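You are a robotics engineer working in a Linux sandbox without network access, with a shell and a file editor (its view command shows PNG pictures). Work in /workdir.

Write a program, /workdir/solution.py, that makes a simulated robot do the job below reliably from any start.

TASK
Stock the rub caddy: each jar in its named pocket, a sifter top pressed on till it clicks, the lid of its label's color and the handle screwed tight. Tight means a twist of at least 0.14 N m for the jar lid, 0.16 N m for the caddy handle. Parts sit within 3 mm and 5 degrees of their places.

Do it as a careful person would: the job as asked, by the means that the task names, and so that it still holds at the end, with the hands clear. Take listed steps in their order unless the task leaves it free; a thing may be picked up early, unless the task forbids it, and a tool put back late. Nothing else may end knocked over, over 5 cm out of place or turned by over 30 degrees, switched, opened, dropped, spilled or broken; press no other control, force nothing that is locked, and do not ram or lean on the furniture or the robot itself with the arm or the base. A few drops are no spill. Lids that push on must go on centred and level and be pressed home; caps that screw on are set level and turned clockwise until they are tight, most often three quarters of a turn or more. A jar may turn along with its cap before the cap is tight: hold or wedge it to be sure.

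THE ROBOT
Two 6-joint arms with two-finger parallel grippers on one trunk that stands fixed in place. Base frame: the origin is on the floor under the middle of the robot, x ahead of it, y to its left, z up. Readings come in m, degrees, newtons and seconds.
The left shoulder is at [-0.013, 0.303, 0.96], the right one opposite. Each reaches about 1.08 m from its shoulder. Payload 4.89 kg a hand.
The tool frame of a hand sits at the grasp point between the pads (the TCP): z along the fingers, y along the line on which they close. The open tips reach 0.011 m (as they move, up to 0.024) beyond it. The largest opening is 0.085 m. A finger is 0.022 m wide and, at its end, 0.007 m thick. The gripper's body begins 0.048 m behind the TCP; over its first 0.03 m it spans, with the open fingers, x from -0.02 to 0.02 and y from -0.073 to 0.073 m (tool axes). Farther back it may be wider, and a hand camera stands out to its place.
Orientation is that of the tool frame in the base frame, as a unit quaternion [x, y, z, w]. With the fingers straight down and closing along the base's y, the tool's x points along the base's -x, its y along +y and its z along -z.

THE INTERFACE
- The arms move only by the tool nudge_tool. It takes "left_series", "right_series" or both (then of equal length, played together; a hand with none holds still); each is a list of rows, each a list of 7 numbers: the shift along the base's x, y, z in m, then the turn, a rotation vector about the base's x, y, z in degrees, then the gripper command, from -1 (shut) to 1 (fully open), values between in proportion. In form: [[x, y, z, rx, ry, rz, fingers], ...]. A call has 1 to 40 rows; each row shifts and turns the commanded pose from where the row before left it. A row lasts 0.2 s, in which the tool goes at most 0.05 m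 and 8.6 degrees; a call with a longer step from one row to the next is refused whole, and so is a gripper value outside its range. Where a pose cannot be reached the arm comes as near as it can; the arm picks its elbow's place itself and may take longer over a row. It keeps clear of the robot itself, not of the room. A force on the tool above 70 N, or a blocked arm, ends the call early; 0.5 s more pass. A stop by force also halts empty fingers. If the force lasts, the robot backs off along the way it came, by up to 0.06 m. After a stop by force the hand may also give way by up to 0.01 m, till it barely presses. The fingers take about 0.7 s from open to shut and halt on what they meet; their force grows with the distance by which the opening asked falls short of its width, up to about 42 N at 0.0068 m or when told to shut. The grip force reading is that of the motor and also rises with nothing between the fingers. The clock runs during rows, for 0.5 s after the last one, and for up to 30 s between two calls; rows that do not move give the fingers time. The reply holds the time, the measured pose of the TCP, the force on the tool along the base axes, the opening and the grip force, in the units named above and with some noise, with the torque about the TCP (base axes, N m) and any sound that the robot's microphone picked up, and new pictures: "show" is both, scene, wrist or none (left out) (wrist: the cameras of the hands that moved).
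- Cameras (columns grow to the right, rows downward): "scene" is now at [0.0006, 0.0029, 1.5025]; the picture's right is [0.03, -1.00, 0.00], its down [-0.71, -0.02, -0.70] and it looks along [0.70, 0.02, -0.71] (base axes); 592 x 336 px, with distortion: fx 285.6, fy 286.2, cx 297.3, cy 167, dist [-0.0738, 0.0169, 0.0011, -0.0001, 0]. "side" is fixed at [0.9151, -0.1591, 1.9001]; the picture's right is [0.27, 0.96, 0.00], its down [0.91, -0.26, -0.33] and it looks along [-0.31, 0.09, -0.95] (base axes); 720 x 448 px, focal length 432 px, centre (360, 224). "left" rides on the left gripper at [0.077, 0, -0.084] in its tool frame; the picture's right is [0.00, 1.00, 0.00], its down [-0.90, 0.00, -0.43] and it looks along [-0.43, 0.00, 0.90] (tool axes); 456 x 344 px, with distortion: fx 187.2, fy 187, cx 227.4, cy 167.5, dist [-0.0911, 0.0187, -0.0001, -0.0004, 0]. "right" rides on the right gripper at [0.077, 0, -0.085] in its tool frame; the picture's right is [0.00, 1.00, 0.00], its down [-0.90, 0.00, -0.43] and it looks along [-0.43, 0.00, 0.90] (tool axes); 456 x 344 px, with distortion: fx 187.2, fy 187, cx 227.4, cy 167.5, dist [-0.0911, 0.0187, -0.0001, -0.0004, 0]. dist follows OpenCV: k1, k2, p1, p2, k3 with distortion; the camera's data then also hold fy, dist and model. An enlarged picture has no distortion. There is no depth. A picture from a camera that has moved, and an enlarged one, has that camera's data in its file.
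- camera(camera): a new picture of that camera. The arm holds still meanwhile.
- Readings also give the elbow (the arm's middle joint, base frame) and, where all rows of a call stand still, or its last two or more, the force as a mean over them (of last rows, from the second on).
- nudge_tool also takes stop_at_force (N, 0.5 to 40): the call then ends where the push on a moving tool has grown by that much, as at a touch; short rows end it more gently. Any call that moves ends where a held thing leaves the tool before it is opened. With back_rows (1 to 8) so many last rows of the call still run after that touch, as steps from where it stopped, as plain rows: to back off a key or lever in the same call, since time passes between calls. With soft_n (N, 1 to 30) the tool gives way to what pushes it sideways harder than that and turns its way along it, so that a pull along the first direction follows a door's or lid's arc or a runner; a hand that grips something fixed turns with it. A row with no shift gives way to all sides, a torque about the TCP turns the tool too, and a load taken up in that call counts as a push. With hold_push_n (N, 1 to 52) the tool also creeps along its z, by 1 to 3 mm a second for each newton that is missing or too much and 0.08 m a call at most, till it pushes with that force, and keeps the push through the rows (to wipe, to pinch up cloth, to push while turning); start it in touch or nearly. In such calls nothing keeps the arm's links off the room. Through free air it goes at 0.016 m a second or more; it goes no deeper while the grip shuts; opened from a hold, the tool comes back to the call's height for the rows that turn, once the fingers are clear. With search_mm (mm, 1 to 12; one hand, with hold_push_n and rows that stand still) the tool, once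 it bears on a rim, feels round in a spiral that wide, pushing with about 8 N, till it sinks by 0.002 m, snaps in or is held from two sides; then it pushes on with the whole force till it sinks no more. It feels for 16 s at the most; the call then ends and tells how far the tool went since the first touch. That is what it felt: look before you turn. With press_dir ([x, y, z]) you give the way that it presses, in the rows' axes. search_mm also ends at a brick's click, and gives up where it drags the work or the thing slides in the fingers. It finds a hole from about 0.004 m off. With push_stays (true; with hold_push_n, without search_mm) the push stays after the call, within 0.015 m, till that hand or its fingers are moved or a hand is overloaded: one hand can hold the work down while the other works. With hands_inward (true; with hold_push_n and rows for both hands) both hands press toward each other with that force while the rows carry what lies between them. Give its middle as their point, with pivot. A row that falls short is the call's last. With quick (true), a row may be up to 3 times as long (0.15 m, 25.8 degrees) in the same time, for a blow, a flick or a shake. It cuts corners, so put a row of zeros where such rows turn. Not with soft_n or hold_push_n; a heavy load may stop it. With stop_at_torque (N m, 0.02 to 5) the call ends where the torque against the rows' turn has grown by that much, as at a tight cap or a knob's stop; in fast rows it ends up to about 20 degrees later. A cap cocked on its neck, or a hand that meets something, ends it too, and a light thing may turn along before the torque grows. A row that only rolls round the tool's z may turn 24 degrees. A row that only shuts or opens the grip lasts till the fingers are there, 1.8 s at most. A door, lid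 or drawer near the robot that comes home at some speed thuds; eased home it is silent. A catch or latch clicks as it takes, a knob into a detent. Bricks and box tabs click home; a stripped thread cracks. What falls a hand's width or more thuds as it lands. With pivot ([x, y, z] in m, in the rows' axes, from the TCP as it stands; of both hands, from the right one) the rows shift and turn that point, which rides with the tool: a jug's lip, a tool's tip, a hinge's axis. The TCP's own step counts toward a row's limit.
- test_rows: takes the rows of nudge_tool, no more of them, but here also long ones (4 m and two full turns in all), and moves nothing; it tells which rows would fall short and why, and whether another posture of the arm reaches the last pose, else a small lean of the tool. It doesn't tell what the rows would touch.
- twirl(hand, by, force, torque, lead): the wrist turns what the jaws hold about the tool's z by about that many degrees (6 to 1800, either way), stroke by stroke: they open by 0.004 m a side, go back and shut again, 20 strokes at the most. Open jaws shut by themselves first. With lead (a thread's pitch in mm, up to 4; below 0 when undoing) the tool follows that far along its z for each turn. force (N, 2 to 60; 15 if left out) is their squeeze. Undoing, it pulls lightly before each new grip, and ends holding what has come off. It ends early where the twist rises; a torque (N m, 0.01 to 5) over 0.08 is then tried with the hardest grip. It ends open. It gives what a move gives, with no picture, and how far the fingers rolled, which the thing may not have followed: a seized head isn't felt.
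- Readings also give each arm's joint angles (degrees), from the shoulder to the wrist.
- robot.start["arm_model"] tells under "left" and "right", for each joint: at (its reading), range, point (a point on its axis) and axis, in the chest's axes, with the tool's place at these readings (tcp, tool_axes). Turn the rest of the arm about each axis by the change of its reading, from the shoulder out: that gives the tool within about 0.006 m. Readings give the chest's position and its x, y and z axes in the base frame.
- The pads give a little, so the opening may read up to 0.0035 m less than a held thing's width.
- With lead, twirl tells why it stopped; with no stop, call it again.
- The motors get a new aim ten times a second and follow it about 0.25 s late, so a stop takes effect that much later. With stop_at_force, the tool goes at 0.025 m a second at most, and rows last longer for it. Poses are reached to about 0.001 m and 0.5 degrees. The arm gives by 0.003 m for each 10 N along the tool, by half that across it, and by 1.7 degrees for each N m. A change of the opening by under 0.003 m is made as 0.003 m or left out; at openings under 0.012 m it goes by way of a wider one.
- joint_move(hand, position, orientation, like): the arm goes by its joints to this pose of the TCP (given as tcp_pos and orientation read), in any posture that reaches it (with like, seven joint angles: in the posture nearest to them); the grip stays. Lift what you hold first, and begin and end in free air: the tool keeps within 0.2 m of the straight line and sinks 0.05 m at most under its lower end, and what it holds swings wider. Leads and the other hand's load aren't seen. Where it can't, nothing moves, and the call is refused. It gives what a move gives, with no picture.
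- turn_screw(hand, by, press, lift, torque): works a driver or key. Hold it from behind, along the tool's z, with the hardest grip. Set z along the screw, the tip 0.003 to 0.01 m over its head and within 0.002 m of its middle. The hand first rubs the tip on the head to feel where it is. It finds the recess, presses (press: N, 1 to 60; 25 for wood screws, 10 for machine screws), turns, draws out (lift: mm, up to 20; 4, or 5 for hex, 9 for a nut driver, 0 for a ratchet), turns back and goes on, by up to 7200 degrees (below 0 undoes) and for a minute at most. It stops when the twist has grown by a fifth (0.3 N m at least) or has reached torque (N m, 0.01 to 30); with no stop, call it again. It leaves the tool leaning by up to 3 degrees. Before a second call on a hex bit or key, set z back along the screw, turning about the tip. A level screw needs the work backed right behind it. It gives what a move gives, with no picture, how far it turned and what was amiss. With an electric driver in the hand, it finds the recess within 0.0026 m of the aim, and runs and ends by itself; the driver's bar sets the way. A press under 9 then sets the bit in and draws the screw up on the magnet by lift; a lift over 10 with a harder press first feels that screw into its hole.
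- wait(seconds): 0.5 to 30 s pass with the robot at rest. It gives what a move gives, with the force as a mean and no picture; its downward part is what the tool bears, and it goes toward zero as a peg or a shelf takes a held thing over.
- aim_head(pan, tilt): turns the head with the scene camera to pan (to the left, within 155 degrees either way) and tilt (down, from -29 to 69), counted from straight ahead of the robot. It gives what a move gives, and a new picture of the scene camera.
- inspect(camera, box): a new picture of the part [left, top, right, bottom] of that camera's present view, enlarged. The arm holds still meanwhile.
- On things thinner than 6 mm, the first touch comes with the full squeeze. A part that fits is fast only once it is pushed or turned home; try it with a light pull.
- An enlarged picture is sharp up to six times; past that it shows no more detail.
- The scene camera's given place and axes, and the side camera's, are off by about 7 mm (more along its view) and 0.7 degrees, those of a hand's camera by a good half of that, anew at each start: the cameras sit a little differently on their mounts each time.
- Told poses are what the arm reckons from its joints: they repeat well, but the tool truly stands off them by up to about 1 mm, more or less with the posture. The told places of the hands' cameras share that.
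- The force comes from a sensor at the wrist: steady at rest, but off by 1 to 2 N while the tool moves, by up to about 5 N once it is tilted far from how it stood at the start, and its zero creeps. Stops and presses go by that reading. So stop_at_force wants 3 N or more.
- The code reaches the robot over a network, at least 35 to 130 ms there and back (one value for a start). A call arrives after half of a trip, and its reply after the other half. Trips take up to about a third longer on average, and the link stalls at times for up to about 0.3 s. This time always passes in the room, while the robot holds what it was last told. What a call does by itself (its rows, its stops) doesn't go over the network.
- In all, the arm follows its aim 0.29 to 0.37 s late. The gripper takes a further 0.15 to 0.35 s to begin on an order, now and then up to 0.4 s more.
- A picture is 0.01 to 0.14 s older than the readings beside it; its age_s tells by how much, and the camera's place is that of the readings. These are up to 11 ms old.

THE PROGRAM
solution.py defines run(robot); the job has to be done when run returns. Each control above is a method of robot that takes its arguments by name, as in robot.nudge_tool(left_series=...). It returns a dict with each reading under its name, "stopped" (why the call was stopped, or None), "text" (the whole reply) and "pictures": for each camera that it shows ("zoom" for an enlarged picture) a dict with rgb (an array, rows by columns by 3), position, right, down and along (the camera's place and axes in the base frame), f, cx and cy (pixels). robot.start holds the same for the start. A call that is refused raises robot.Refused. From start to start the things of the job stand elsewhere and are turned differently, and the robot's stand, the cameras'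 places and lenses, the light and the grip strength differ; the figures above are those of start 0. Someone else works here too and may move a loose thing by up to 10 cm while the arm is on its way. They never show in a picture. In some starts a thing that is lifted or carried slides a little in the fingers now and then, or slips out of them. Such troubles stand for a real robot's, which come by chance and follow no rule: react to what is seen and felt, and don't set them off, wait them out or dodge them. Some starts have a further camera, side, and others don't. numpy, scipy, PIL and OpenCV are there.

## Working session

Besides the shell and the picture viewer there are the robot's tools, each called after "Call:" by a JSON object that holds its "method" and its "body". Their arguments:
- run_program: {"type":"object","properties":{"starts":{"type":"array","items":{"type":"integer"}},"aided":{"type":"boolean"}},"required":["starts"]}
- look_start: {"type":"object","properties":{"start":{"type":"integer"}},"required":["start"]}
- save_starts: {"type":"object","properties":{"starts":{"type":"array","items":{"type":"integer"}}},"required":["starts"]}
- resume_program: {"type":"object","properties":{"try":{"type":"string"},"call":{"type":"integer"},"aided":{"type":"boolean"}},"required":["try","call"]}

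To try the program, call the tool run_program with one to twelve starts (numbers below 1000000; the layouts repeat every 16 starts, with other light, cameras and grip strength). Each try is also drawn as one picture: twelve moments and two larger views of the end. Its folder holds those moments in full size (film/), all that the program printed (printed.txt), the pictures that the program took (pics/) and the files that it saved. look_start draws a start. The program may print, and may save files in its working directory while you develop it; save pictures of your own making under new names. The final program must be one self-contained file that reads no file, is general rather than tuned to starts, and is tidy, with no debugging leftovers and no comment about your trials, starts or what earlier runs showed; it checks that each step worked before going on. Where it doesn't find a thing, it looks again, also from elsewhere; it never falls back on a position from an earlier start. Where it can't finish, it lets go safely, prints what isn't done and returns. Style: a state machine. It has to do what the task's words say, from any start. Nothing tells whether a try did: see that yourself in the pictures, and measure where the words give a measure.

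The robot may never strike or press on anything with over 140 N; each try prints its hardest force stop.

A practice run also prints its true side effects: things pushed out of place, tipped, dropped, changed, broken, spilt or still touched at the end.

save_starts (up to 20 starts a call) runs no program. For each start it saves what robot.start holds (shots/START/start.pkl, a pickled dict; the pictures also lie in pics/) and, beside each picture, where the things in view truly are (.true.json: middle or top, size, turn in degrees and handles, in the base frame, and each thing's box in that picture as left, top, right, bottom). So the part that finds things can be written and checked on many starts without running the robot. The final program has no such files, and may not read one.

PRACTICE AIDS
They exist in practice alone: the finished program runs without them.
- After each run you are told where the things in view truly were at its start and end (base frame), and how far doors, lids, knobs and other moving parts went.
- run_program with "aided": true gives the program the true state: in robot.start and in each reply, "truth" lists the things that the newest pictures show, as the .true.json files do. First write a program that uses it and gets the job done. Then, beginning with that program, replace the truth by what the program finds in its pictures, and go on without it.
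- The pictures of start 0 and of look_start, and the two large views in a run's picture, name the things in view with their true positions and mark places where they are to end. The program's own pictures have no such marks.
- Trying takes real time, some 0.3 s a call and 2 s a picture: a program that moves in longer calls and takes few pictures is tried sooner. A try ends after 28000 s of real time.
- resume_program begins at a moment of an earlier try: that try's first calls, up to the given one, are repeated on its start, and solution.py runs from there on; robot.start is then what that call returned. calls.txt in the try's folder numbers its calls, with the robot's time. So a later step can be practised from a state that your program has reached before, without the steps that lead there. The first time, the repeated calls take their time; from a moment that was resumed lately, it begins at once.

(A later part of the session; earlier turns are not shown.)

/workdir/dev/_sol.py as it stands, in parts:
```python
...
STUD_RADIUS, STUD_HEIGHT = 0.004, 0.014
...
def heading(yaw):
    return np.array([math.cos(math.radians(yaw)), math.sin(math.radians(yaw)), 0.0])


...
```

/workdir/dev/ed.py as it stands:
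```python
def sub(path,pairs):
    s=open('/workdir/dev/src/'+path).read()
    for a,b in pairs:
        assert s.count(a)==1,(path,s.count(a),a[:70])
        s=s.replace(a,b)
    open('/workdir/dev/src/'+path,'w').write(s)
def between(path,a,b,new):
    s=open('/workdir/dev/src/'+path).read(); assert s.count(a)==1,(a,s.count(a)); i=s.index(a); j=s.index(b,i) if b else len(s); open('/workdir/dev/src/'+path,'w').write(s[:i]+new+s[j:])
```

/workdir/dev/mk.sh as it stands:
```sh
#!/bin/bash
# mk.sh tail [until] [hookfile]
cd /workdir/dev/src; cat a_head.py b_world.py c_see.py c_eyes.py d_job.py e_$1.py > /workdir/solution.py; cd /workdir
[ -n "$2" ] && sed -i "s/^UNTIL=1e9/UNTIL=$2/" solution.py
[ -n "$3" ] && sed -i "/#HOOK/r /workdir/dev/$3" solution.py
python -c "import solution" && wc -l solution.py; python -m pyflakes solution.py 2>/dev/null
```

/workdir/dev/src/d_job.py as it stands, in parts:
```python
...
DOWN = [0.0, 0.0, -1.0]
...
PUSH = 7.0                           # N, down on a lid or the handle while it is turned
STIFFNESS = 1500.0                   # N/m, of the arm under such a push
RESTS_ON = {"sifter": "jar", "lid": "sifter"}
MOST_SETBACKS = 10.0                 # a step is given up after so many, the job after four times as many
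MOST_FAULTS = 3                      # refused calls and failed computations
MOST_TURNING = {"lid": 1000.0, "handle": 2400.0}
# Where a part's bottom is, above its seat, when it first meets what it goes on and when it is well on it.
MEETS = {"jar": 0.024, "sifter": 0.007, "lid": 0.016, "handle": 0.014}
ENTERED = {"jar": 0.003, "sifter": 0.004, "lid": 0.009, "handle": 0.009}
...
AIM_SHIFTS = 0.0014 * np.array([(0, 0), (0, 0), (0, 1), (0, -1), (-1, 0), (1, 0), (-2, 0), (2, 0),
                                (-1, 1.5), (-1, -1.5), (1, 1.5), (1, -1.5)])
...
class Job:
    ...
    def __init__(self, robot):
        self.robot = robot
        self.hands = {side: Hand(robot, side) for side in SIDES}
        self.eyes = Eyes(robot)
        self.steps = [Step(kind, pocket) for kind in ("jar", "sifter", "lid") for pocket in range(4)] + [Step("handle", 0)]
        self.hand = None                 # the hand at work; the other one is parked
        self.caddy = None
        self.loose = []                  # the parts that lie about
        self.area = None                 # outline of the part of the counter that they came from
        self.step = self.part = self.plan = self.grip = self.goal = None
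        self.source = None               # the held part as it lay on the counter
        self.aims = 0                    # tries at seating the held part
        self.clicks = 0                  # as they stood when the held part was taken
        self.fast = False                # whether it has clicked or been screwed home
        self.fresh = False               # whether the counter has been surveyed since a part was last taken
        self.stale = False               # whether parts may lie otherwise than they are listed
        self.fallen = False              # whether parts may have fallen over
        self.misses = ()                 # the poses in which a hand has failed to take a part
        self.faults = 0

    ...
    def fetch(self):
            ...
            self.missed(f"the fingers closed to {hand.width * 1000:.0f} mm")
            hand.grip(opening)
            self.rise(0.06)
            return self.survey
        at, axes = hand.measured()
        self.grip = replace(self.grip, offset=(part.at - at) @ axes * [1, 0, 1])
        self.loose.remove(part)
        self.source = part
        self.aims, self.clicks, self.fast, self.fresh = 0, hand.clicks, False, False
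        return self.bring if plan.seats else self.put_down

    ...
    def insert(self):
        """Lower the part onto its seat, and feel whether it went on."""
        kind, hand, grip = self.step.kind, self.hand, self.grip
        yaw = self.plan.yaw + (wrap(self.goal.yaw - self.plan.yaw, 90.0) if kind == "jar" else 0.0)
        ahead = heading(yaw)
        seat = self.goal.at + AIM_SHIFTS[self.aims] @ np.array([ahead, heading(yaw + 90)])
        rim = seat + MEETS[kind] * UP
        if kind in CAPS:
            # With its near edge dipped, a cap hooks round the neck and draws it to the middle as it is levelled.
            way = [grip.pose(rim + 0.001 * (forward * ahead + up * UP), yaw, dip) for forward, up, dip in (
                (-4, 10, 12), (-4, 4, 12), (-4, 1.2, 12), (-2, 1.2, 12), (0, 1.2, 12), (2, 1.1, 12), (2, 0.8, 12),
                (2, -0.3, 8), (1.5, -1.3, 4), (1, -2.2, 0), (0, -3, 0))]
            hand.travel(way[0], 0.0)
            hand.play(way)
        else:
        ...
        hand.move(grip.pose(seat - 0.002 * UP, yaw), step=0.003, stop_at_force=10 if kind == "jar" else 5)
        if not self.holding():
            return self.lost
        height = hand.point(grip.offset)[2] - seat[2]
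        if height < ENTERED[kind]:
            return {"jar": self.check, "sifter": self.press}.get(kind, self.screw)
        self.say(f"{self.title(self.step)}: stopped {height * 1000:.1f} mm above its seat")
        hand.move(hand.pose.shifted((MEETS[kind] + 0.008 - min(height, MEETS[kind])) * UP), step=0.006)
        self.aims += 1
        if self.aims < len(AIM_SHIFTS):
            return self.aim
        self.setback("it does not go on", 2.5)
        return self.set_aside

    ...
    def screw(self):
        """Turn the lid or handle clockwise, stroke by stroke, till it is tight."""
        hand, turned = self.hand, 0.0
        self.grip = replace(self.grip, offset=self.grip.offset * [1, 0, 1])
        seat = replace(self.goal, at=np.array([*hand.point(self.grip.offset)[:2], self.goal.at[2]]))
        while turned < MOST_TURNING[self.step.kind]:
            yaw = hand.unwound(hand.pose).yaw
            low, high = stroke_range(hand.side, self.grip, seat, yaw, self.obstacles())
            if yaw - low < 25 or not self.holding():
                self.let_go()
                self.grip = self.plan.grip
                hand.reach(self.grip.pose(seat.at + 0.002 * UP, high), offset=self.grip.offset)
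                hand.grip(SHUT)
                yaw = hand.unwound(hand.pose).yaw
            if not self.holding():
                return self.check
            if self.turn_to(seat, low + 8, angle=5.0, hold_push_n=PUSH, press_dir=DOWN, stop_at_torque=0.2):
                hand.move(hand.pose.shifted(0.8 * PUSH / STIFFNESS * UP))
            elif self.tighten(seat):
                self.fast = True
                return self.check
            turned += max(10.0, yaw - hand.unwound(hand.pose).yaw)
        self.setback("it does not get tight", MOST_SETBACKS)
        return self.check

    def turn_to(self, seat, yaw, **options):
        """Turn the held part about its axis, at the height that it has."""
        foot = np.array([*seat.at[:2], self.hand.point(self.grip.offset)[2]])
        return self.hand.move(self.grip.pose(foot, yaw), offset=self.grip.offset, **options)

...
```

Call:
{"method": "run_program", "body": {"starts": [81200,81201,81202,81203]}}

```text
start 81200: the program ran to its end; ended at 1030 s after 584 calls; force stops 0; side effects: none; picture: runs/040_start81200/film.png
truly, at the start (base frame, m): rub caddy middle [0.891, -0.1, 0.935], turned -90.0 degrees; beef rub jar middle [0.691, -0.34, 0.958], turned 68.0 degrees; pork rub jar middle [0.74, 0.071, 0.958], turned 132.0 degrees; chicken rub jar middle [0.814, -0.336, 0.958], turned -101.0 degrees; lamb rub jar middle [0.857, 0.134, 0.958], turned -3.0 degrees; sifter top middle [0.994, -0.015, 0.914], turned 171.0 degrees; jar lid middle [0.669, -0.133, 0.92], turned 100.0 degrees; sifter top middle [0.791, -0.026, 0.914], turned -120.0 degrees; jar lid middle [0.752, -0.174, 0.92], turned -14.0 degrees; sifter top middle [0.912, -0.333, 0.914], turned -77.0 degrees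; jar lid middle [0.705, -0.257, 0.92], turned -147.0 degrees; sifter top middle [0.624, -0.256, 0.915], turned -4.0 degrees; jar lid middle [0.696, -0.06, 0.92], turned -70.0 degrees; caddy handle middle [0.803, -0.232, 0.925], turned 88.0 degrees; head of the pepper mill middle [0.89, -0.68, 1.053], turned to 0.0 degrees (shut 0.0, open 3600.0)
truly, at the end (base frame, m): rub caddy middle [0.892, -0.101, 0.935], turned -90.0 degrees; beef rub jar middle [0.899, 0.034, 0.97], turned 87.0 degrees; pork rub jar middle [0.899, -0.043, 0.97], turned 88.0 degrees; chicken rub jar middle [0.898, -0.159, 0.97], turned -93.0 degrees; lamb rub jar middle [0.898, -0.236, 0.97], turned -2.0 degrees; sifter top middle [0.898, -0.159, 1.017], turned 161.0 degrees; jar lid middle [0.899, 0.034, 1.015], turned 49.0 degrees; sifter top middle [0.899, 0.034, 1.017], turned -91.0 degrees; jar lid middle [0.899, -0.043, 1.015], turned -124.0 degrees; sifter top middle [0.898, -0.236, 1.017], turned -99.0 degrees; jar lid middle [0.898, -0.159, 1.015], turned 106.0 degrees; sifter top middle [0.899, -0.043, 1.017], turned -20.0 degrees; jar lid middle [0.898, -0.236, 1.015], turned 169.0 degrees; caddy handle middle [0.899, -0.101, 1.013], turned -169.0 degrees
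truly, parts that move: head of the pepper mill turns from 0 (shut) to 3600 (open) degrees: 0 at the start, 0 to 0 on the way, 0 at the end; corner drawer slides from 0 (shut) to 425 (open) mm: 0 at the start, 0 to 0 on the way, 0 at the end; cutlery drawer slides from 0 (shut) to 425 (open) mm: 0 at the start, 0 to 0 on the way, 0 at the end; dial turns from 0 (shut) to 355 (open) degrees: 0 at the start, 0 to 0 on the way, 0 at the end
[  130 s] the jar of pocket PORK: done
[  153 s] the jar of pocket CHICKEN: done
[  179 s] the jar of pocket LAMB: done
[  218 s] the jar of pocket BEEF: done
[  249 s] the sifter of pocket BEEF: done
[  291 s] the sifter of pocket PORK: done
[  321 s] the sifter of pocket CHICKEN: done
[  350 s] the sifter of pocket LAMB: done
[  439 s] the lid of pocket LAMB: tight at 0.36 N m
[  440 s] the lid of pocket LAMB: done
[  546 s] the lid of pocket CHICKEN: tight at 0.43 N m
[  548 s] the lid of pocket CHICKEN: done
[  647 s] the lid of pocket PORK: tight at 0.30 N m
[  648 s] the lid of pocket PORK: done
[  759 s] the lid of pocket BEEF: tight at 0.58 N m
[  760 s] the lid of pocket BEEF: done
[ 1021 s] the handle: tight at 0.24 N m
[ 1023 s] the handle: done
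[ 1030 s] the caddy is stocked

start 81201: the program ran to its end; ended at 1193 s after 775 calls; force stops 0; side effects: none; picture: runs/040_start81201/film.png
truly, at the start (base frame, m): rub caddy middle [0.585, 0.588, 0.935], turned -45.0 degrees; beef rub jar middle [0.532, 0.368, 0.958], turned -104.0 degrees; pork rub jar middle [0.378, 0.71, 0.958], turned 42.0 degrees; chicken rub jar middle [0.737, 0.209, 0.958], turned 0.0 degrees; lamb rub jar middle [0.219, 0.675, 0.958], turned -95.0 degrees; sifter top middle [0.476, 0.534, 0.914], turned 104.0 degrees; jar lid middle [0.726, 0.597, 0.92], turned -139.0 degrees; sifter top middle [0.751, 0.436, 0.914], turned -109.0 degrees; jar lid middle [0.393, 0.555, 0.92], turned 86.0 degrees; sifter top middle [0.411, 0.634, 0.914], turned -32.0 degrees; jar lid middle [0.573, 0.439, 0.92], turned 0.0 degrees; sifter top middle [0.714, 0.323, 0.914], turned -148.0 degrees; jar lid middle [0.311, 0.525, 0.92], turned 35.0 degrees; caddy handle middle [0.418, 0.391, 0.92], turned -32.0 degrees
truly, at the end (base frame, m): rub caddy middle [0.587, 0.589, 0.935], turned -45.0 degrees; beef rub jar middle [0.496, 0.69, 0.97], turned -137.0 degrees; pork rub jar middle [0.551, 0.635, 0.97], turned 43.0 degrees; chicken rub jar middle [0.632, 0.553, 0.97], turned 43.0 degrees; lamb rub jar middle [0.687, 0.498, 0.97], turned -47.0 degrees; sifter top middle [0.551, 0.635, 1.017], turned 133.0 degrees; jar lid middle [0.496, 0.69, 1.015], turned -173.0 degrees; sifter top middle [0.687, 0.498, 1.017], turned -64.0 degrees; jar lid middle [0.551, 0.635, 1.015], turned 23.0 degrees; sifter top middle [0.496, 0.69, 1.017], turned -26.0 degrees; jar lid middle [0.632, 0.553, 1.015], turned -93.0 degrees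; sifter top middle [0.632, 0.553, 1.017], turned -101.0 degrees; jar lid middle [0.687, 0.498, 1.015], turned -31.0 degrees; caddy handle middle [0.592, 0.594, 1.013], turned -115.0 degrees
truly, parts that move: cutlery drawer slides from 0 (shut) to 425 (open) mm: 0 at the start, 0 to 0 on the way, 0 at the end; head of the pepper mill turns from 0 (shut) to 3600 (open) degrees: 0 at the start, 0 to 0 on the way, 0 at the end; corner drawer slides from 0 (shut) to 425 (open) mm: 0 at the start, 0 to 0 on the way, 0 at the end; dial turns from 0 (shut) to 355 (open) degrees: 0 at the start, 0 to 0 on the way, 0 at the end
[   65 s] the jar of pocket BEEF: the part has slipped out of the fingers
[  302 s] the jar of pocket BEEF: stood up
[  366 s] the jar of pocket PORK: done
[  394 s] the jar of pocket CHICKEN: done
[  419 s] the jar of pocket LAMB: done
[  444 s] the jar of pocket BEEF: done
[  481 s] the sifter of pocket BEEF: done
[  518 s] the sifter of pocket PORK: done
[  548 s] the sifter of pocket CHICKEN: done
[  579 s] the sifter of pocket LAMB: done
[  660 s] the lid of pocket PORK: tight at 0.38 N m
[  661 s] the lid of pocket PORK: done
[  738 s] the lid of pocket BEEF: tight at 0.38 N m
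[  739 s] the lid of pocket BEEF: done
[  817 s] the lid of pocket CHICKEN: tight at 0.26 N m
[  819 s] the lid of pocket CHICKEN: done
[  899 s] the lid of pocket LAMB: tight at 0.67 N m
[  900 s] the lid of pocket LAMB: done
[  934 s] the handle: stopped 11.6 mm above its seat
[  941 s] the handle: stopped 12.1 mm above its seat
[  949 s] the handle: stopped 12.7 mm above its seat
[  956 s] the handle: stopped 12.1 mm above its seat
[  963 s] the handle: stopped 12.6 mm above its seat
[ 1185 s] the handle: tight at 0.26 N m
[ 1186 s] the handle: done
[ 1193 s] the caddy is stocked

start 81202: the program ran to its end; ended at 953 s after 546 calls; force stops 0; side effects: none; picture: runs/040_start81202/film.png
truly, at the start (base frame, m): rub caddy middle [0.841, -0.05, 0.935], turned -90.0 degrees; beef rub jar middle [0.727, -0.184, 0.958], turned -34.0 degrees; pork rub jar middle [0.644, -0.023, 0.958], turned -166.0 degrees; chicken rub jar middle [0.662, -0.262, 0.958], turned -118.0 degrees; lamb rub jar middle [0.614, 0.097, 0.958], turned 164.0 degrees; sifter top middle [0.688, 0.119, 0.914], turned -106.0 degrees; jar lid middle [0.744, -0.259, 0.92], turned 162.0 degrees; sifter top middle [0.608, 0.174, 0.914], turned -23.0 degrees; jar lid middle [0.807, 0.233, 0.92], turned 31.0 degrees; sifter top middle [0.946, -0.081, 0.914], turned 83.0 degrees; jar lid middle [0.601, -0.185, 0.92], turned -87.0 degrees; sifter top middle [0.889, -0.32, 0.914], turned 132.0 degrees; jar lid middle [0.723, -0.05, 0.92], turned -13.0 degrees; caddy handle middle [0.773, 0.109, 0.925], turned 86.0 degrees
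truly, at the end (base frame, m): rub caddy middle [0.842, -0.049, 0.935], turned -90.0 degrees; beef rub jar middle [0.848, 0.086, 0.97], turned -2.0 degrees; pork rub jar middle [0.848, 0.009, 0.97], turned 178.0 degrees; chicken rub jar middle [0.849, -0.107, 0.97], turned -92.0 degrees; lamb rub jar middle [0.849, -0.184, 0.97], turned 88.0 degrees; sifter top middle [0.848, 0.009, 1.017], turned -79.0 degrees; jar lid middle [0.848, 0.086, 1.015], turned 111.0 degrees; sifter top middle [0.849, -0.107, 1.017], turned -76.0 degrees; jar lid middle [0.848, 0.009, 1.015], turned -40.0 degrees; sifter top middle [0.849, -0.184, 1.017], turned 101.0 degrees; jar lid middle [0.849, -0.107, 1.015], turned 159.0 degrees; sifter top middle [0.848, 0.086, 1.017], turned 121.0 degrees; jar lid middle [0.849, -0.184, 1.015], turned -126.0 degrees; caddy handle middle [0.849, -0.049, 1.013], turned -160.0 degrees
truly, parts that move: corner drawer slides from 0 (shut) to 425 (open) mm: 0 at the start, 0 to 0 on the way, 0 at the end; head of the pepper mill turns from 0 (shut) to 3600 (open) degrees: 0 at the start, 0 to 0 on the way, 0 at the end; cutlery drawer slides from 0 (shut) to 425 (open) mm: 0 at the start, 0 to 0 on the way, 0 at the end; dial turns from 0 (shut) to 355 (open) degrees: 0 at the start, 0 to 0 on the way, 0 at the end
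[   97 s] the jar of pocket BEEF: done
[  133 s] the jar of pocket LAMB: done
[  156 s] the jar of pocket PORK: done
[  182 s] the jar of pocket CHICKEN: done
[  211 s] the sifter of pocket BEEF: done
[  251 s] the sifter of pocket PORK: done
[  293 s] the sifter of pocket CHICKEN: done
[  320 s] the sifter of pocket LAMB: done
[  405 s] the lid of pocket LAMB: tight at 0.26 N m
[  406 s] the lid of pocket LAMB: done
[  490 s] the lid of pocket CHICKEN: tight at 0.28 N m
[  491 s] the lid of pocket CHICKEN: done
[  587 s] the lid of pocket BEEF: tight at 0.30 N m
[  588 s] the lid of pocket BEEF: done
[  669 s] the lid of pocket PORK: tight at 0.25 N m
[  670 s] the lid of pocket PORK: done
[  944 s] the handle: tight at 0.27 N m
[  945 s] the handle: done
[  953 s] the caddy is stocked

start 81203: the program ran to its end; ended at 1032 s after 612 calls; force stops 0; side effects: none; picture: runs/040_start81203/film.png
truly, at the start (base frame, m): rub caddy middle [0.932, -0.058, 0.935], turned 94.0 degrees; beef rub jar middle [0.664, -0.404, 0.958], turned 126.0 degrees; pork rub jar middle [0.82, 0.168, 0.958], turned -155.0 degrees; chicken rub jar middle [0.815, -0.467, 0.958], turned -16.0 degrees; lamb rub jar middle [0.744, 0.132, 0.958], turned 65.0 degrees; sifter top middle [0.828, 0.097, 0.914], turned -65.0 degrees; jar lid middle [0.812, -0.186, 0.92], turned -78.0 degrees; sifter top middle [0.666, 0.067, 0.914], turned 119.0 degrees; jar lid middle [0.703, -0.187, 0.92], turned -83.0 degrees; sifter top middle [0.833, 0.026, 0.914], turned -23.0 degrees; jar lid middle [0.686, -0.116, 0.92], turned 124.0 degrees; sifter top middle [0.924, -0.33, 0.914], turned -74.0 degrees; jar lid middle [0.664, -0.019, 0.92], turned -125.0 degrees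; caddy handle middle [0.733, -0.321, 0.925], turned 8.0 degrees
truly, at the end (base frame, m): rub caddy middle [0.933, -0.058, 0.935], turned 94.0 degrees; beef rub jar middle [0.934, -0.193, 0.97], turned 91.0 degrees; pork rub jar middle [0.93, -0.116, 0.97], turned -179.0 degrees; chicken rub jar middle [0.922, -0.001, 0.97], turned 1.0 degrees; lamb rub jar middle [0.917, 0.076, 0.97], turned 91.0 degrees; sifter top middle [0.922, -0.001, 1.017], turned -100.0 degrees; jar lid middle [0.934, -0.193, 1.015], turned 174.0 degrees; sifter top middle [0.934, -0.193, 1.017], turned 80.0 degrees; jar lid middle [0.93, -0.116, 1.015], turned 170.0 degrees; sifter top middle [0.93, -0.116, 1.017], turned -52.0 degrees; jar lid middle [0.922, -0.001, 1.015], turned 5.0 degrees; sifter top middle [0.917, 0.076, 1.017], turned -86.0 degrees; jar lid middle [0.917, 0.076, 1.015], turned -173.0 degrees; caddy handle middle [0.926, -0.058, 1.013], turned -170.0 degrees
truly, parts that move: cutlery drawer slides from 0 (shut) to 425 (open) mm: 0 at the start, 0 to 0 on the way, 0 at the end; corner drawer slides from 0 (shut) to 425 (open) mm: 0 at the start, 0 to 0 on the way, 0 at the end; head of the pepper mill turns from 0 (shut) to 3600 (open) degrees: 0 at the start, 0 to 0 on the way, 0 at the end; dial turns from 0 (shut) to 355 (open) degrees: 0 at the start, 0 to 0 on the way, 0 at the end
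[   95 s] the jar of pocket LAMB: done
[  132 s] the jar of pocket BEEF: done
[  158 s] the jar of pocket PORK: done
[  186 s] the jar of pocket CHICKEN: done
[  218 s] the sifter of pocket BEEF: done
[  246 s] the sifter of pocket PORK: done
[  276 s] the sifter of pocket CHICKEN: done
[  306 s] the sifter of pocket LAMB: done
[  403 s] the lid of pocket BEEF: tight at 0.46 N m
[  404 s] the lid of pocket BEEF: done
[  506 s] the lid of pocket PORK: tight at 0.41 N m
[  508 s] the lid of pocket PORK: done
[  608 s] the lid of pocket CHICKEN: tight at 0.41 N m
[  610 s] the lid of pocket CHICKEN: done
[  711 s] the lid of pocket LAMB: tight at 0.74 N m
[  713 s] the lid of pocket LAMB: done
[  742 s] the handle: stopped 15.3 mm above its seat
[  752 s] the handle: stopped 14.8 mm above its seat
[  760 s] the handle: stopped 14.5 mm above its seat
[  766 s] the handle: stopped 15.1 mm above its seat
[ 1023 s] the handle: tight at 0.29 N m
[ 1024 s] the handle: done
[ 1032 s] the caddy is stocked
```

```bash
cd /workdir/runs; echo "cracks:"; grep -il "crack" 0[2-4]*/calls.txt 0[2-4]*/trace.txt 2>/dev/null | head; cat 0[2-4]*/trace.txt | grep -o ": [a-z, ]*$" | sort | uniq -c | sort -rn | head -8
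echo "lid twists"; (cat 0[23]*/out.txt; cat 029*/printed.txt 040*/printed.txt) | grep "lid.*tight at" | grep -o "at 0\.[0-9]\|at 1\.[0-9]" | sort | uniq -c
echo "handle twists"; (cat 0[23]*/out.txt; cat 029*/printed.txt 040*/printed.txt) | grep "handle.*tight at" | grep -o "at 0\.[0-9]\|at 1\.[0-9]" | sort | uniq -c
echo "handle touches"; for d in 02[2-9]_* 03* 040*; do f=$d/out.txt; [ -f $f ] || f=$d/printed.txt; h=$(grep -o "handle: stopped [0-9.]*" $f | awk '{printf "%s ",$3}'); [ -n "$h" ] && echo "$d $h"; done; ls -d 02[2-9]_* 03* 040* | wc -l
```

```text
cracks:
    355 : the force on the to 
    264 : the torque grew by  
    257 : the torque grew by 
    239 : the force on the too 
    210 : snap
     56 : thud
     56 : the torque grew by t 
      7 : the arm was blocked 
lid twists
     32 at 0.2
     38 at 0.3
     35 at 0.4
     20 at 0.5
     10 at 0.6
      4 at 0.7
      1 at 0.8
handle twists
     25 at 0.2
      9 at 0.3
handle touches
022_start15 13.9 
024_start329 13.7 
026_start327 13.8 13.7 14.0 
026_start333 13.6 12.8 13.7 
026_start342 13.8 
028_start339 13.9 13.4 
029_start2001 12.7 
036_start4000 13.3 
036_start4004 14.5 
036_start4005 13.7 
037_start4008 13.2 12.9 
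038_start4012 14.8 14.9 15.0 15.1 15.1 
039_start6101 13.2 
040_start81201 11.6 12.1 12.7 12.1 12.6 
040_start81203 15.3 14.8 14.5 15.1 
83
```

```bash
cd /workdir/dev; python - <<'E'
from ed import *
sub('d_job.py',[
('''MOST_TURNING = {"lid": 1000.0, "handle": 2400.0}
''','''MOST_TURNING = {"lid": 1000.0, "handle": 2400.0}
TURN_PER_ROW = {"lid": 3.0, "handle": 5.0}       # slow enough for a late stop not to overtighten
'''),
('''        self.aims = 0                    # tries at seating the held part
''','''        self.aims = 0                    # tries at seating the held part
        self.farther = 0.0               # how much farther off its seat is than it looks
'''),
('''        self.aims, self.clicks, self.fast, self.fresh = 0, hand.clicks, False, False
''','''        self.aims, self.farther, self.clicks, self.fast, self.fresh = 0, 0.0, hand.clicks, False, False
'''),
('''        seat = self.goal.at + AIM_SHIFTS[self.aims] @ np.array([ahead, heading(yaw + 90)])
''','''        seat = self.goal.at + self.farther * ahead + AIM_SHIFTS[self.aims] @ np.array([ahead, heading(yaw + 90)])
'''),
('''        self.aims += 1
''','''        self.aims += 1
        if kind == "handle":
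            # The stud is seen at a slant: if its top is lower than it looked, it is farther off by about as much.
            self.farther = float(np.clip(STUD_HEIGHT - PAD_GIVE - height, -0.002, 0.002))
'''),
('''STIFFNESS = 1500.0                   # N/m, of the arm under such a push
''','''STIFFNESS = 1500.0                   # N/m, of the arm under such a push
PAD_GIVE = 0.0004                    # how far a light touch moves a held part in the pads
'''),
('''            if self.turn_to(seat, low + 8, angle=5.0, hold_push_n=PUSH, press_dir=DOWN, stop_at_torque=0.2):
''','''            if self.turn_to(seat, low + 8, angle=TURN_PER_ROW[self.step.kind], hold_push_n=PUSH, press_dir=DOWN, stop_at_torque=0.2):
''')])
E
./mk.sh dev
```

```text
2179 solution.py
```

Call:
{"method": "run_program", "body": {"starts": [81201,81203,4012], "aided": true}}

```text
start 81201: the program ran to its end; ended at 948 s after 547 calls; force stops 0; side effects: none; picture: runs/041_start81201/film.png
truly, at the start (base frame, m): rub caddy middle [0.585, 0.588, 0.935], turned -45.0 degrees; beef rub jar middle [0.532, 0.368, 0.958], turned -104.0 degrees; pork rub jar middle [0.378, 0.71, 0.958], turned 42.0 degrees; chicken rub jar middle [0.737, 0.209, 0.958], turned 0.0 degrees; lamb rub jar middle [0.219, 0.675, 0.958], turned -95.0 degrees; sifter top middle [0.476, 0.534, 0.914], turned 104.0 degrees; jar lid middle [0.726, 0.597, 0.92], turned -139.0 degrees; sifter top middle [0.751, 0.436, 0.914], turned -109.0 degrees; jar lid middle [0.393, 0.555, 0.92], turned 86.0 degrees; sifter top middle [0.411, 0.634, 0.914], turned -32.0 degrees; jar lid middle [0.573, 0.439, 0.92], turned 0.0 degrees; sifter top middle [0.714, 0.323, 0.914], turned -148.0 degrees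; jar lid middle [0.311, 0.525, 0.92], turned 35.0 degrees; caddy handle middle [0.418, 0.391, 0.92], turned -32.0 degrees
truly, at the end (base frame, m): rub caddy middle [0.584, 0.588, 0.935], turned -45.0 degrees; beef rub jar middle [0.494, 0.688, 0.97], turned -47.0 degrees; pork rub jar middle [0.548, 0.634, 0.97], turned 43.0 degrees; chicken rub jar middle [0.63, 0.552, 0.97], turned 43.0 degrees; lamb rub jar middle [0.685, 0.497, 0.97], turned -47.0 degrees; sifter top middle [0.548, 0.634, 1.017], turned 133.0 degrees; jar lid middle [0.494, 0.688, 1.015], turned -172.0 degrees; sifter top middle [0.685, 0.497, 1.017], turned -63.0 degrees; jar lid middle [0.548, 0.634, 1.015], turned 21.0 degrees; sifter top middle [0.494, 0.688, 1.017], turned -23.0 degrees; jar lid middle [0.63, 0.552, 1.015], turned -43.0 degrees; sifter top middle [0.63, 0.552, 1.017], turned -101.0 degrees; jar lid middle [0.685, 0.497, 1.015], turned -31.0 degrees; caddy handle middle [0.589, 0.593, 1.013], turned -114.0 degrees
truly, parts that move: cutlery drawer slides from 0 (shut) to 425 (open) mm: 0 at the start, 0 to 0 on the way, 0 at the end; head of the pepper mill turns from 0 (shut) to 3600 (open) degrees: 0 at the start, 0 to 0 on the way, 0 at the end; corner drawer slides from 0 (shut) to 425 (open) mm: 0 at the start, 0 to 0 on the way, 0 at the end; dial turns from 0 (shut) to 355 (open) degrees: 0 at the start, 0 to 0 on the way, 0 at the end
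[   68 s] jar BEEF: stopped 5.3 mm above its seat
[  122 s] jar PORK: part has slipped out of fingers
[  948 s] caddy is stocked
done: jjjjssssllllh

start 81203: the program ran to its end; ended at 1011 s after 563 calls; force stops 0; side effects: none; picture: runs/041_start81203/film.png
truly, at the start (base frame, m): rub caddy middle [0.932, -0.058, 0.935], turned 94.0 degrees; beef rub jar middle [0.664, -0.404, 0.958], turned 126.0 degrees; pork rub jar middle [0.82, 0.168, 0.958], turned -155.0 degrees; chicken rub jar middle [0.815, -0.467, 0.958], turned -16.0 degrees; lamb rub jar middle [0.744, 0.132, 0.958], turned 65.0 degrees; sifter top middle [0.828, 0.097, 0.914], turned -65.0 degrees; jar lid middle [0.812, -0.186, 0.92], turned -78.0 degrees; sifter top middle [0.666, 0.067, 0.914], turned 119.0 degrees; jar lid middle [0.703, -0.187, 0.92], turned -83.0 degrees; sifter top middle [0.833, 0.026, 0.914], turned -23.0 degrees; jar lid middle [0.686, -0.116, 0.92], turned 124.0 degrees; sifter top middle [0.924, -0.33, 0.914], turned -74.0 degrees; jar lid middle [0.664, -0.019, 0.92], turned -125.0 degrees; caddy handle middle [0.733, -0.321, 0.925], turned 8.0 degrees
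truly, at the end (base frame, m): rub caddy middle [0.931, -0.057, 0.935], turned 93.0 degrees; beef rub jar middle [0.931, -0.192, 0.97], turned 91.0 degrees; pork rub jar middle [0.927, -0.115, 0.97], turned -179.0 degrees; chicken rub jar middle [0.921, 0.001, 0.97], turned 1.0 degrees; lamb rub jar middle [0.916, 0.078, 0.97], turned 91.0 degrees; sifter top middle [0.921, 0.001, 1.017], turned -100.0 degrees; jar lid middle [0.931, -0.192, 1.015], turned 173.0 degrees; sifter top middle [0.931, -0.192, 1.017], turned 80.0 degrees; jar lid middle [0.927, -0.115, 1.015], turned 170.0 degrees; sifter top middle [0.927, -0.115, 1.017], turned -52.0 degrees; jar lid middle [0.921, 0.001, 1.015], turned 5.0 degrees; sifter top middle [0.916, 0.078, 1.017], turned -87.0 degrees; jar lid middle [0.916, 0.078, 1.015], turned -172.0 degrees; caddy handle middle [0.924, -0.057, 1.013], turned -174.0 degrees
truly, parts that move: cutlery drawer slides from 0 (shut) to 425 (open) mm: 0 at the start, 0 to 0 on the way, 0 at the end; corner drawer slides from 0 (shut) to 425 (open) mm: 0 at the start, 0 to 0 on the way, 0 at the end; head of the pepper mill turns from 0 (shut) to 3600 (open) degrees: 0 at the start, 0 to 0 on the way, 0 at the end; dial turns from 0 (shut) to 355 (open) degrees: 0 at the start, 0 to 0 on the way, 0 at the end
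[ 1011 s] caddy is stocked
done: jjjjssssllllh

start 4012: the program ran to its end; ended at 971 s after 569 calls; force stops 0; side effects: none; picture: runs/041_start4012/film.png
truly, at the start (base frame, m): rub caddy middle [0.921, -0.149, 0.935], turned 89.0 degrees; beef rub jar middle [0.783, -0.509, 0.958], turned -96.0 degrees; pork rub jar middle [0.786, -0.114, 0.958], turned -142.0 degrees; chicken rub jar middle [0.67, -0.238, 0.958], turned -164.0 degrees; lamb rub jar middle [0.74, 0.098, 0.958], turned -163.0 degrees; sifter top middle [0.769, -0.2, 0.914], turned 34.0 degrees; jar lid middle [0.599, -0.172, 0.92], turned 97.0 degrees; sifter top middle [0.709, -0.139, 0.914], turned 8.0 degrees; jar lid middle [0.622, 0.009, 0.92], turned 11.0 degrees; sifter top middle [0.843, -0.379, 0.914], turned 77.0 degrees; jar lid middle [0.792, -0.273, 0.92], turned -74.0 degrees; sifter top middle [0.809, 0.015, 0.914], turned 173.0 degrees; jar lid middle [0.607, -0.063, 0.92], turned -111.0 degrees; caddy handle middle [0.677, -0.411, 0.925], turned 118.0 degrees
truly, at the end (base frame, m): rub caddy middle [0.922, -0.149, 0.935], turned 89.0 degrees; beef rub jar middle [0.912, -0.284, 0.97], turned -94.0 degrees; pork rub jar middle [0.914, -0.207, 0.97], turned 177.0 degrees; chicken rub jar middle [0.916, -0.091, 0.97], turned 176.0 degrees; lamb rub jar middle [0.918, -0.014, 0.97], turned 176.0 degrees; sifter top middle [0.916, -0.091, 1.017], turned 15.0 degrees; jar lid middle [0.912, -0.284, 1.015], turned -24.0 degrees; sifter top middle [0.918, -0.014, 1.017], turned 49.0 degrees; jar lid middle [0.914, -0.207, 1.015], turned -119.0 degrees; sifter top middle [0.914, -0.207, 1.017], turned 69.0 degrees; jar lid middle [0.916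, -0.091, 1.015], turned -177.0 degrees; sifter top middle [0.912, -0.284, 1.017], turned 139.0 degrees; jar lid middle [0.918, -0.014, 1.015], turned 132.0 degrees; caddy handle middle [0.915, -0.149, 1.013], turned -170.0 degrees
truly, parts that move: dial turns from 0 (shut) to 355 (open) degrees: 0 at the start, 0 to 0 on the way, 0 at the end; corner drawer slides from 0 (shut) to 425 (open) mm: 0 at the start, 0 to 0 on the way, 0 at the end; head of the pepper mill turns from 0 (shut) to 3600 (open) degrees: 0 at the start, 0 to 0 on the way, 0 at the end; cutlery drawer slides from 0 (shut) to 425 (open) mm: 0 at the start, 0 to 0 on the way, 0 at the end
[  725 s] handle: stopped 15.0 mm above its seat
[  733 s] handle: stopped 14.7 mm above its seat
[  743 s] handle: stopped 14.7 mm above its seat
[  752 s] handle: stopped 14.7 mm above its seat
[  971 s] caddy is stocked
done: jjjjssssllllh
```

```bash
cd /workdir/runs; for d in 041_*; do echo $d $(grep -o "tight at [0-9.]*" $d/out.txt | cut -c10-) "probes:" $(grep -c "turn_to<tighten" $d/trace.txt); done; grep -E "turn_to<screw" 041_start81201/trace.txt | head -14 | cut -c1-190
```

```text
041_start4012 0.50 0.34 0.26 0.25 0.27 probes: 19
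041_start81201 0.36 0.32 0.43 0.55 0.29 probes: 22
041_start81203 0.54 0.51 0.62 0.66 0.29 probes: 26
 285  344.5 l turn_to<screw          p [ 548.5  633.5 1039.4] yaw  -47.1 tilt  21.1 F [ 1.1 -3.4  6. ] T [-0.01  0.07  0.08] w 44.0 g 23  
 287  351.2 l turn_to<screw          p [ 548.3  633.9 1038.6] yaw -119.0 tilt  20.3 F [-0.4 -2.5  9.7] T [-0.03 -0.04 -0.01] w 44.0 g 22  
 292  367.1 l turn_to<screw          p [ 548.6  634.2 1037.8] yaw -121.1 tilt  19.9 F [-0.2 -0.9  6.6] T [ 0.1   0.2  -0.03] w 44.4 g 23  
 297  383.0 l turn_to<screw          p [ 548.7  634.  1037.3] yaw -123.1 tilt  19.8 F [-0.8 -0.5  9.1] T [ 0.08  0.26 -0.05] w 44.0 g 22  
 302  399.0 l turn_to<screw          p [ 548.5  634.2 1037.6] yaw -105.0 tilt  20.1 F [ 0.5 -0.4  0.1] T [ 0.09  0.09 -0.07] w 44.0 g 22 stopped in row 29 (left hand): the torque grew by  
 324  436.8 l turn_to<screw          p [ 630.8  551.4 1038.6] yaw  -47.1 tilt  20.5 F [ 1.7 -0.8  7. ] T [0.1  0.06 0.07] w 44.4 g 23  
 326  444.6 l turn_to<screw          p [ 630.6  551.6 1037.6] yaw -133.9 tilt  20.2 F [-0.3 -0.6  7. ] T [ 0.09  0.14 -0.04] w 44.4 g 23  
 331  459.9 l turn_to<screw          p [ 630.8  551.7 1037.2] yaw -136.0 tilt  20.2 F [-1.3  0.1  6.8] T [ 0.08  0.15 -0.04] w 44.0 g 23  
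 336  475.4 l turn_to<screw          p [ 630.8  552.  1036.9] yaw -132.7 tilt  20.0 F [ 0.  -0.9  7. ] T [ 0.05  0.03 -0.02] w 44.0 g 23  
 342  490.7 l turn_to<screw          p [ 631.   552.6 1037.5] yaw -102.2 tilt  19.9 F [ 0.5 -0.3 -0.6] T [ 0.11  0.04 -0.06] w 44.0 g 23 stopped in row 25 (left hand): the torque grew by  
 365  528.8 l turn_to<screw          p [ 493.4  687.8 1038.8] yaw  -46.8 tilt  20.5 F [1.8 0.  5.7] T [0.1  0.03 0.07] w 44.0 g 23  
 367  535.1 l turn_to<screw          p [ 493.8  687.3 1038.2] yaw -113.9 tilt  20.1 F [1.4 1.2 6.6] T [ 0.08 -0.07 -0.02] w 44.0 g 23  
 372  550.9 l turn_to<screw          p [ 493.6  687.3 1038. ] yaw -110.5 tilt  19.7 F [-1.4  2.1  7.6] T [ 0.13  0.18 -0.01] w 44.0 g 23  
 378  569.3 l turn_to<screw          p [ 493.9  687.6 1037.5] yaw -113.2 tilt  20.1 F [-0.1 -1.4  6.4] T [ 0.13  0.02 -0.04] w 44.0 g 24  
```

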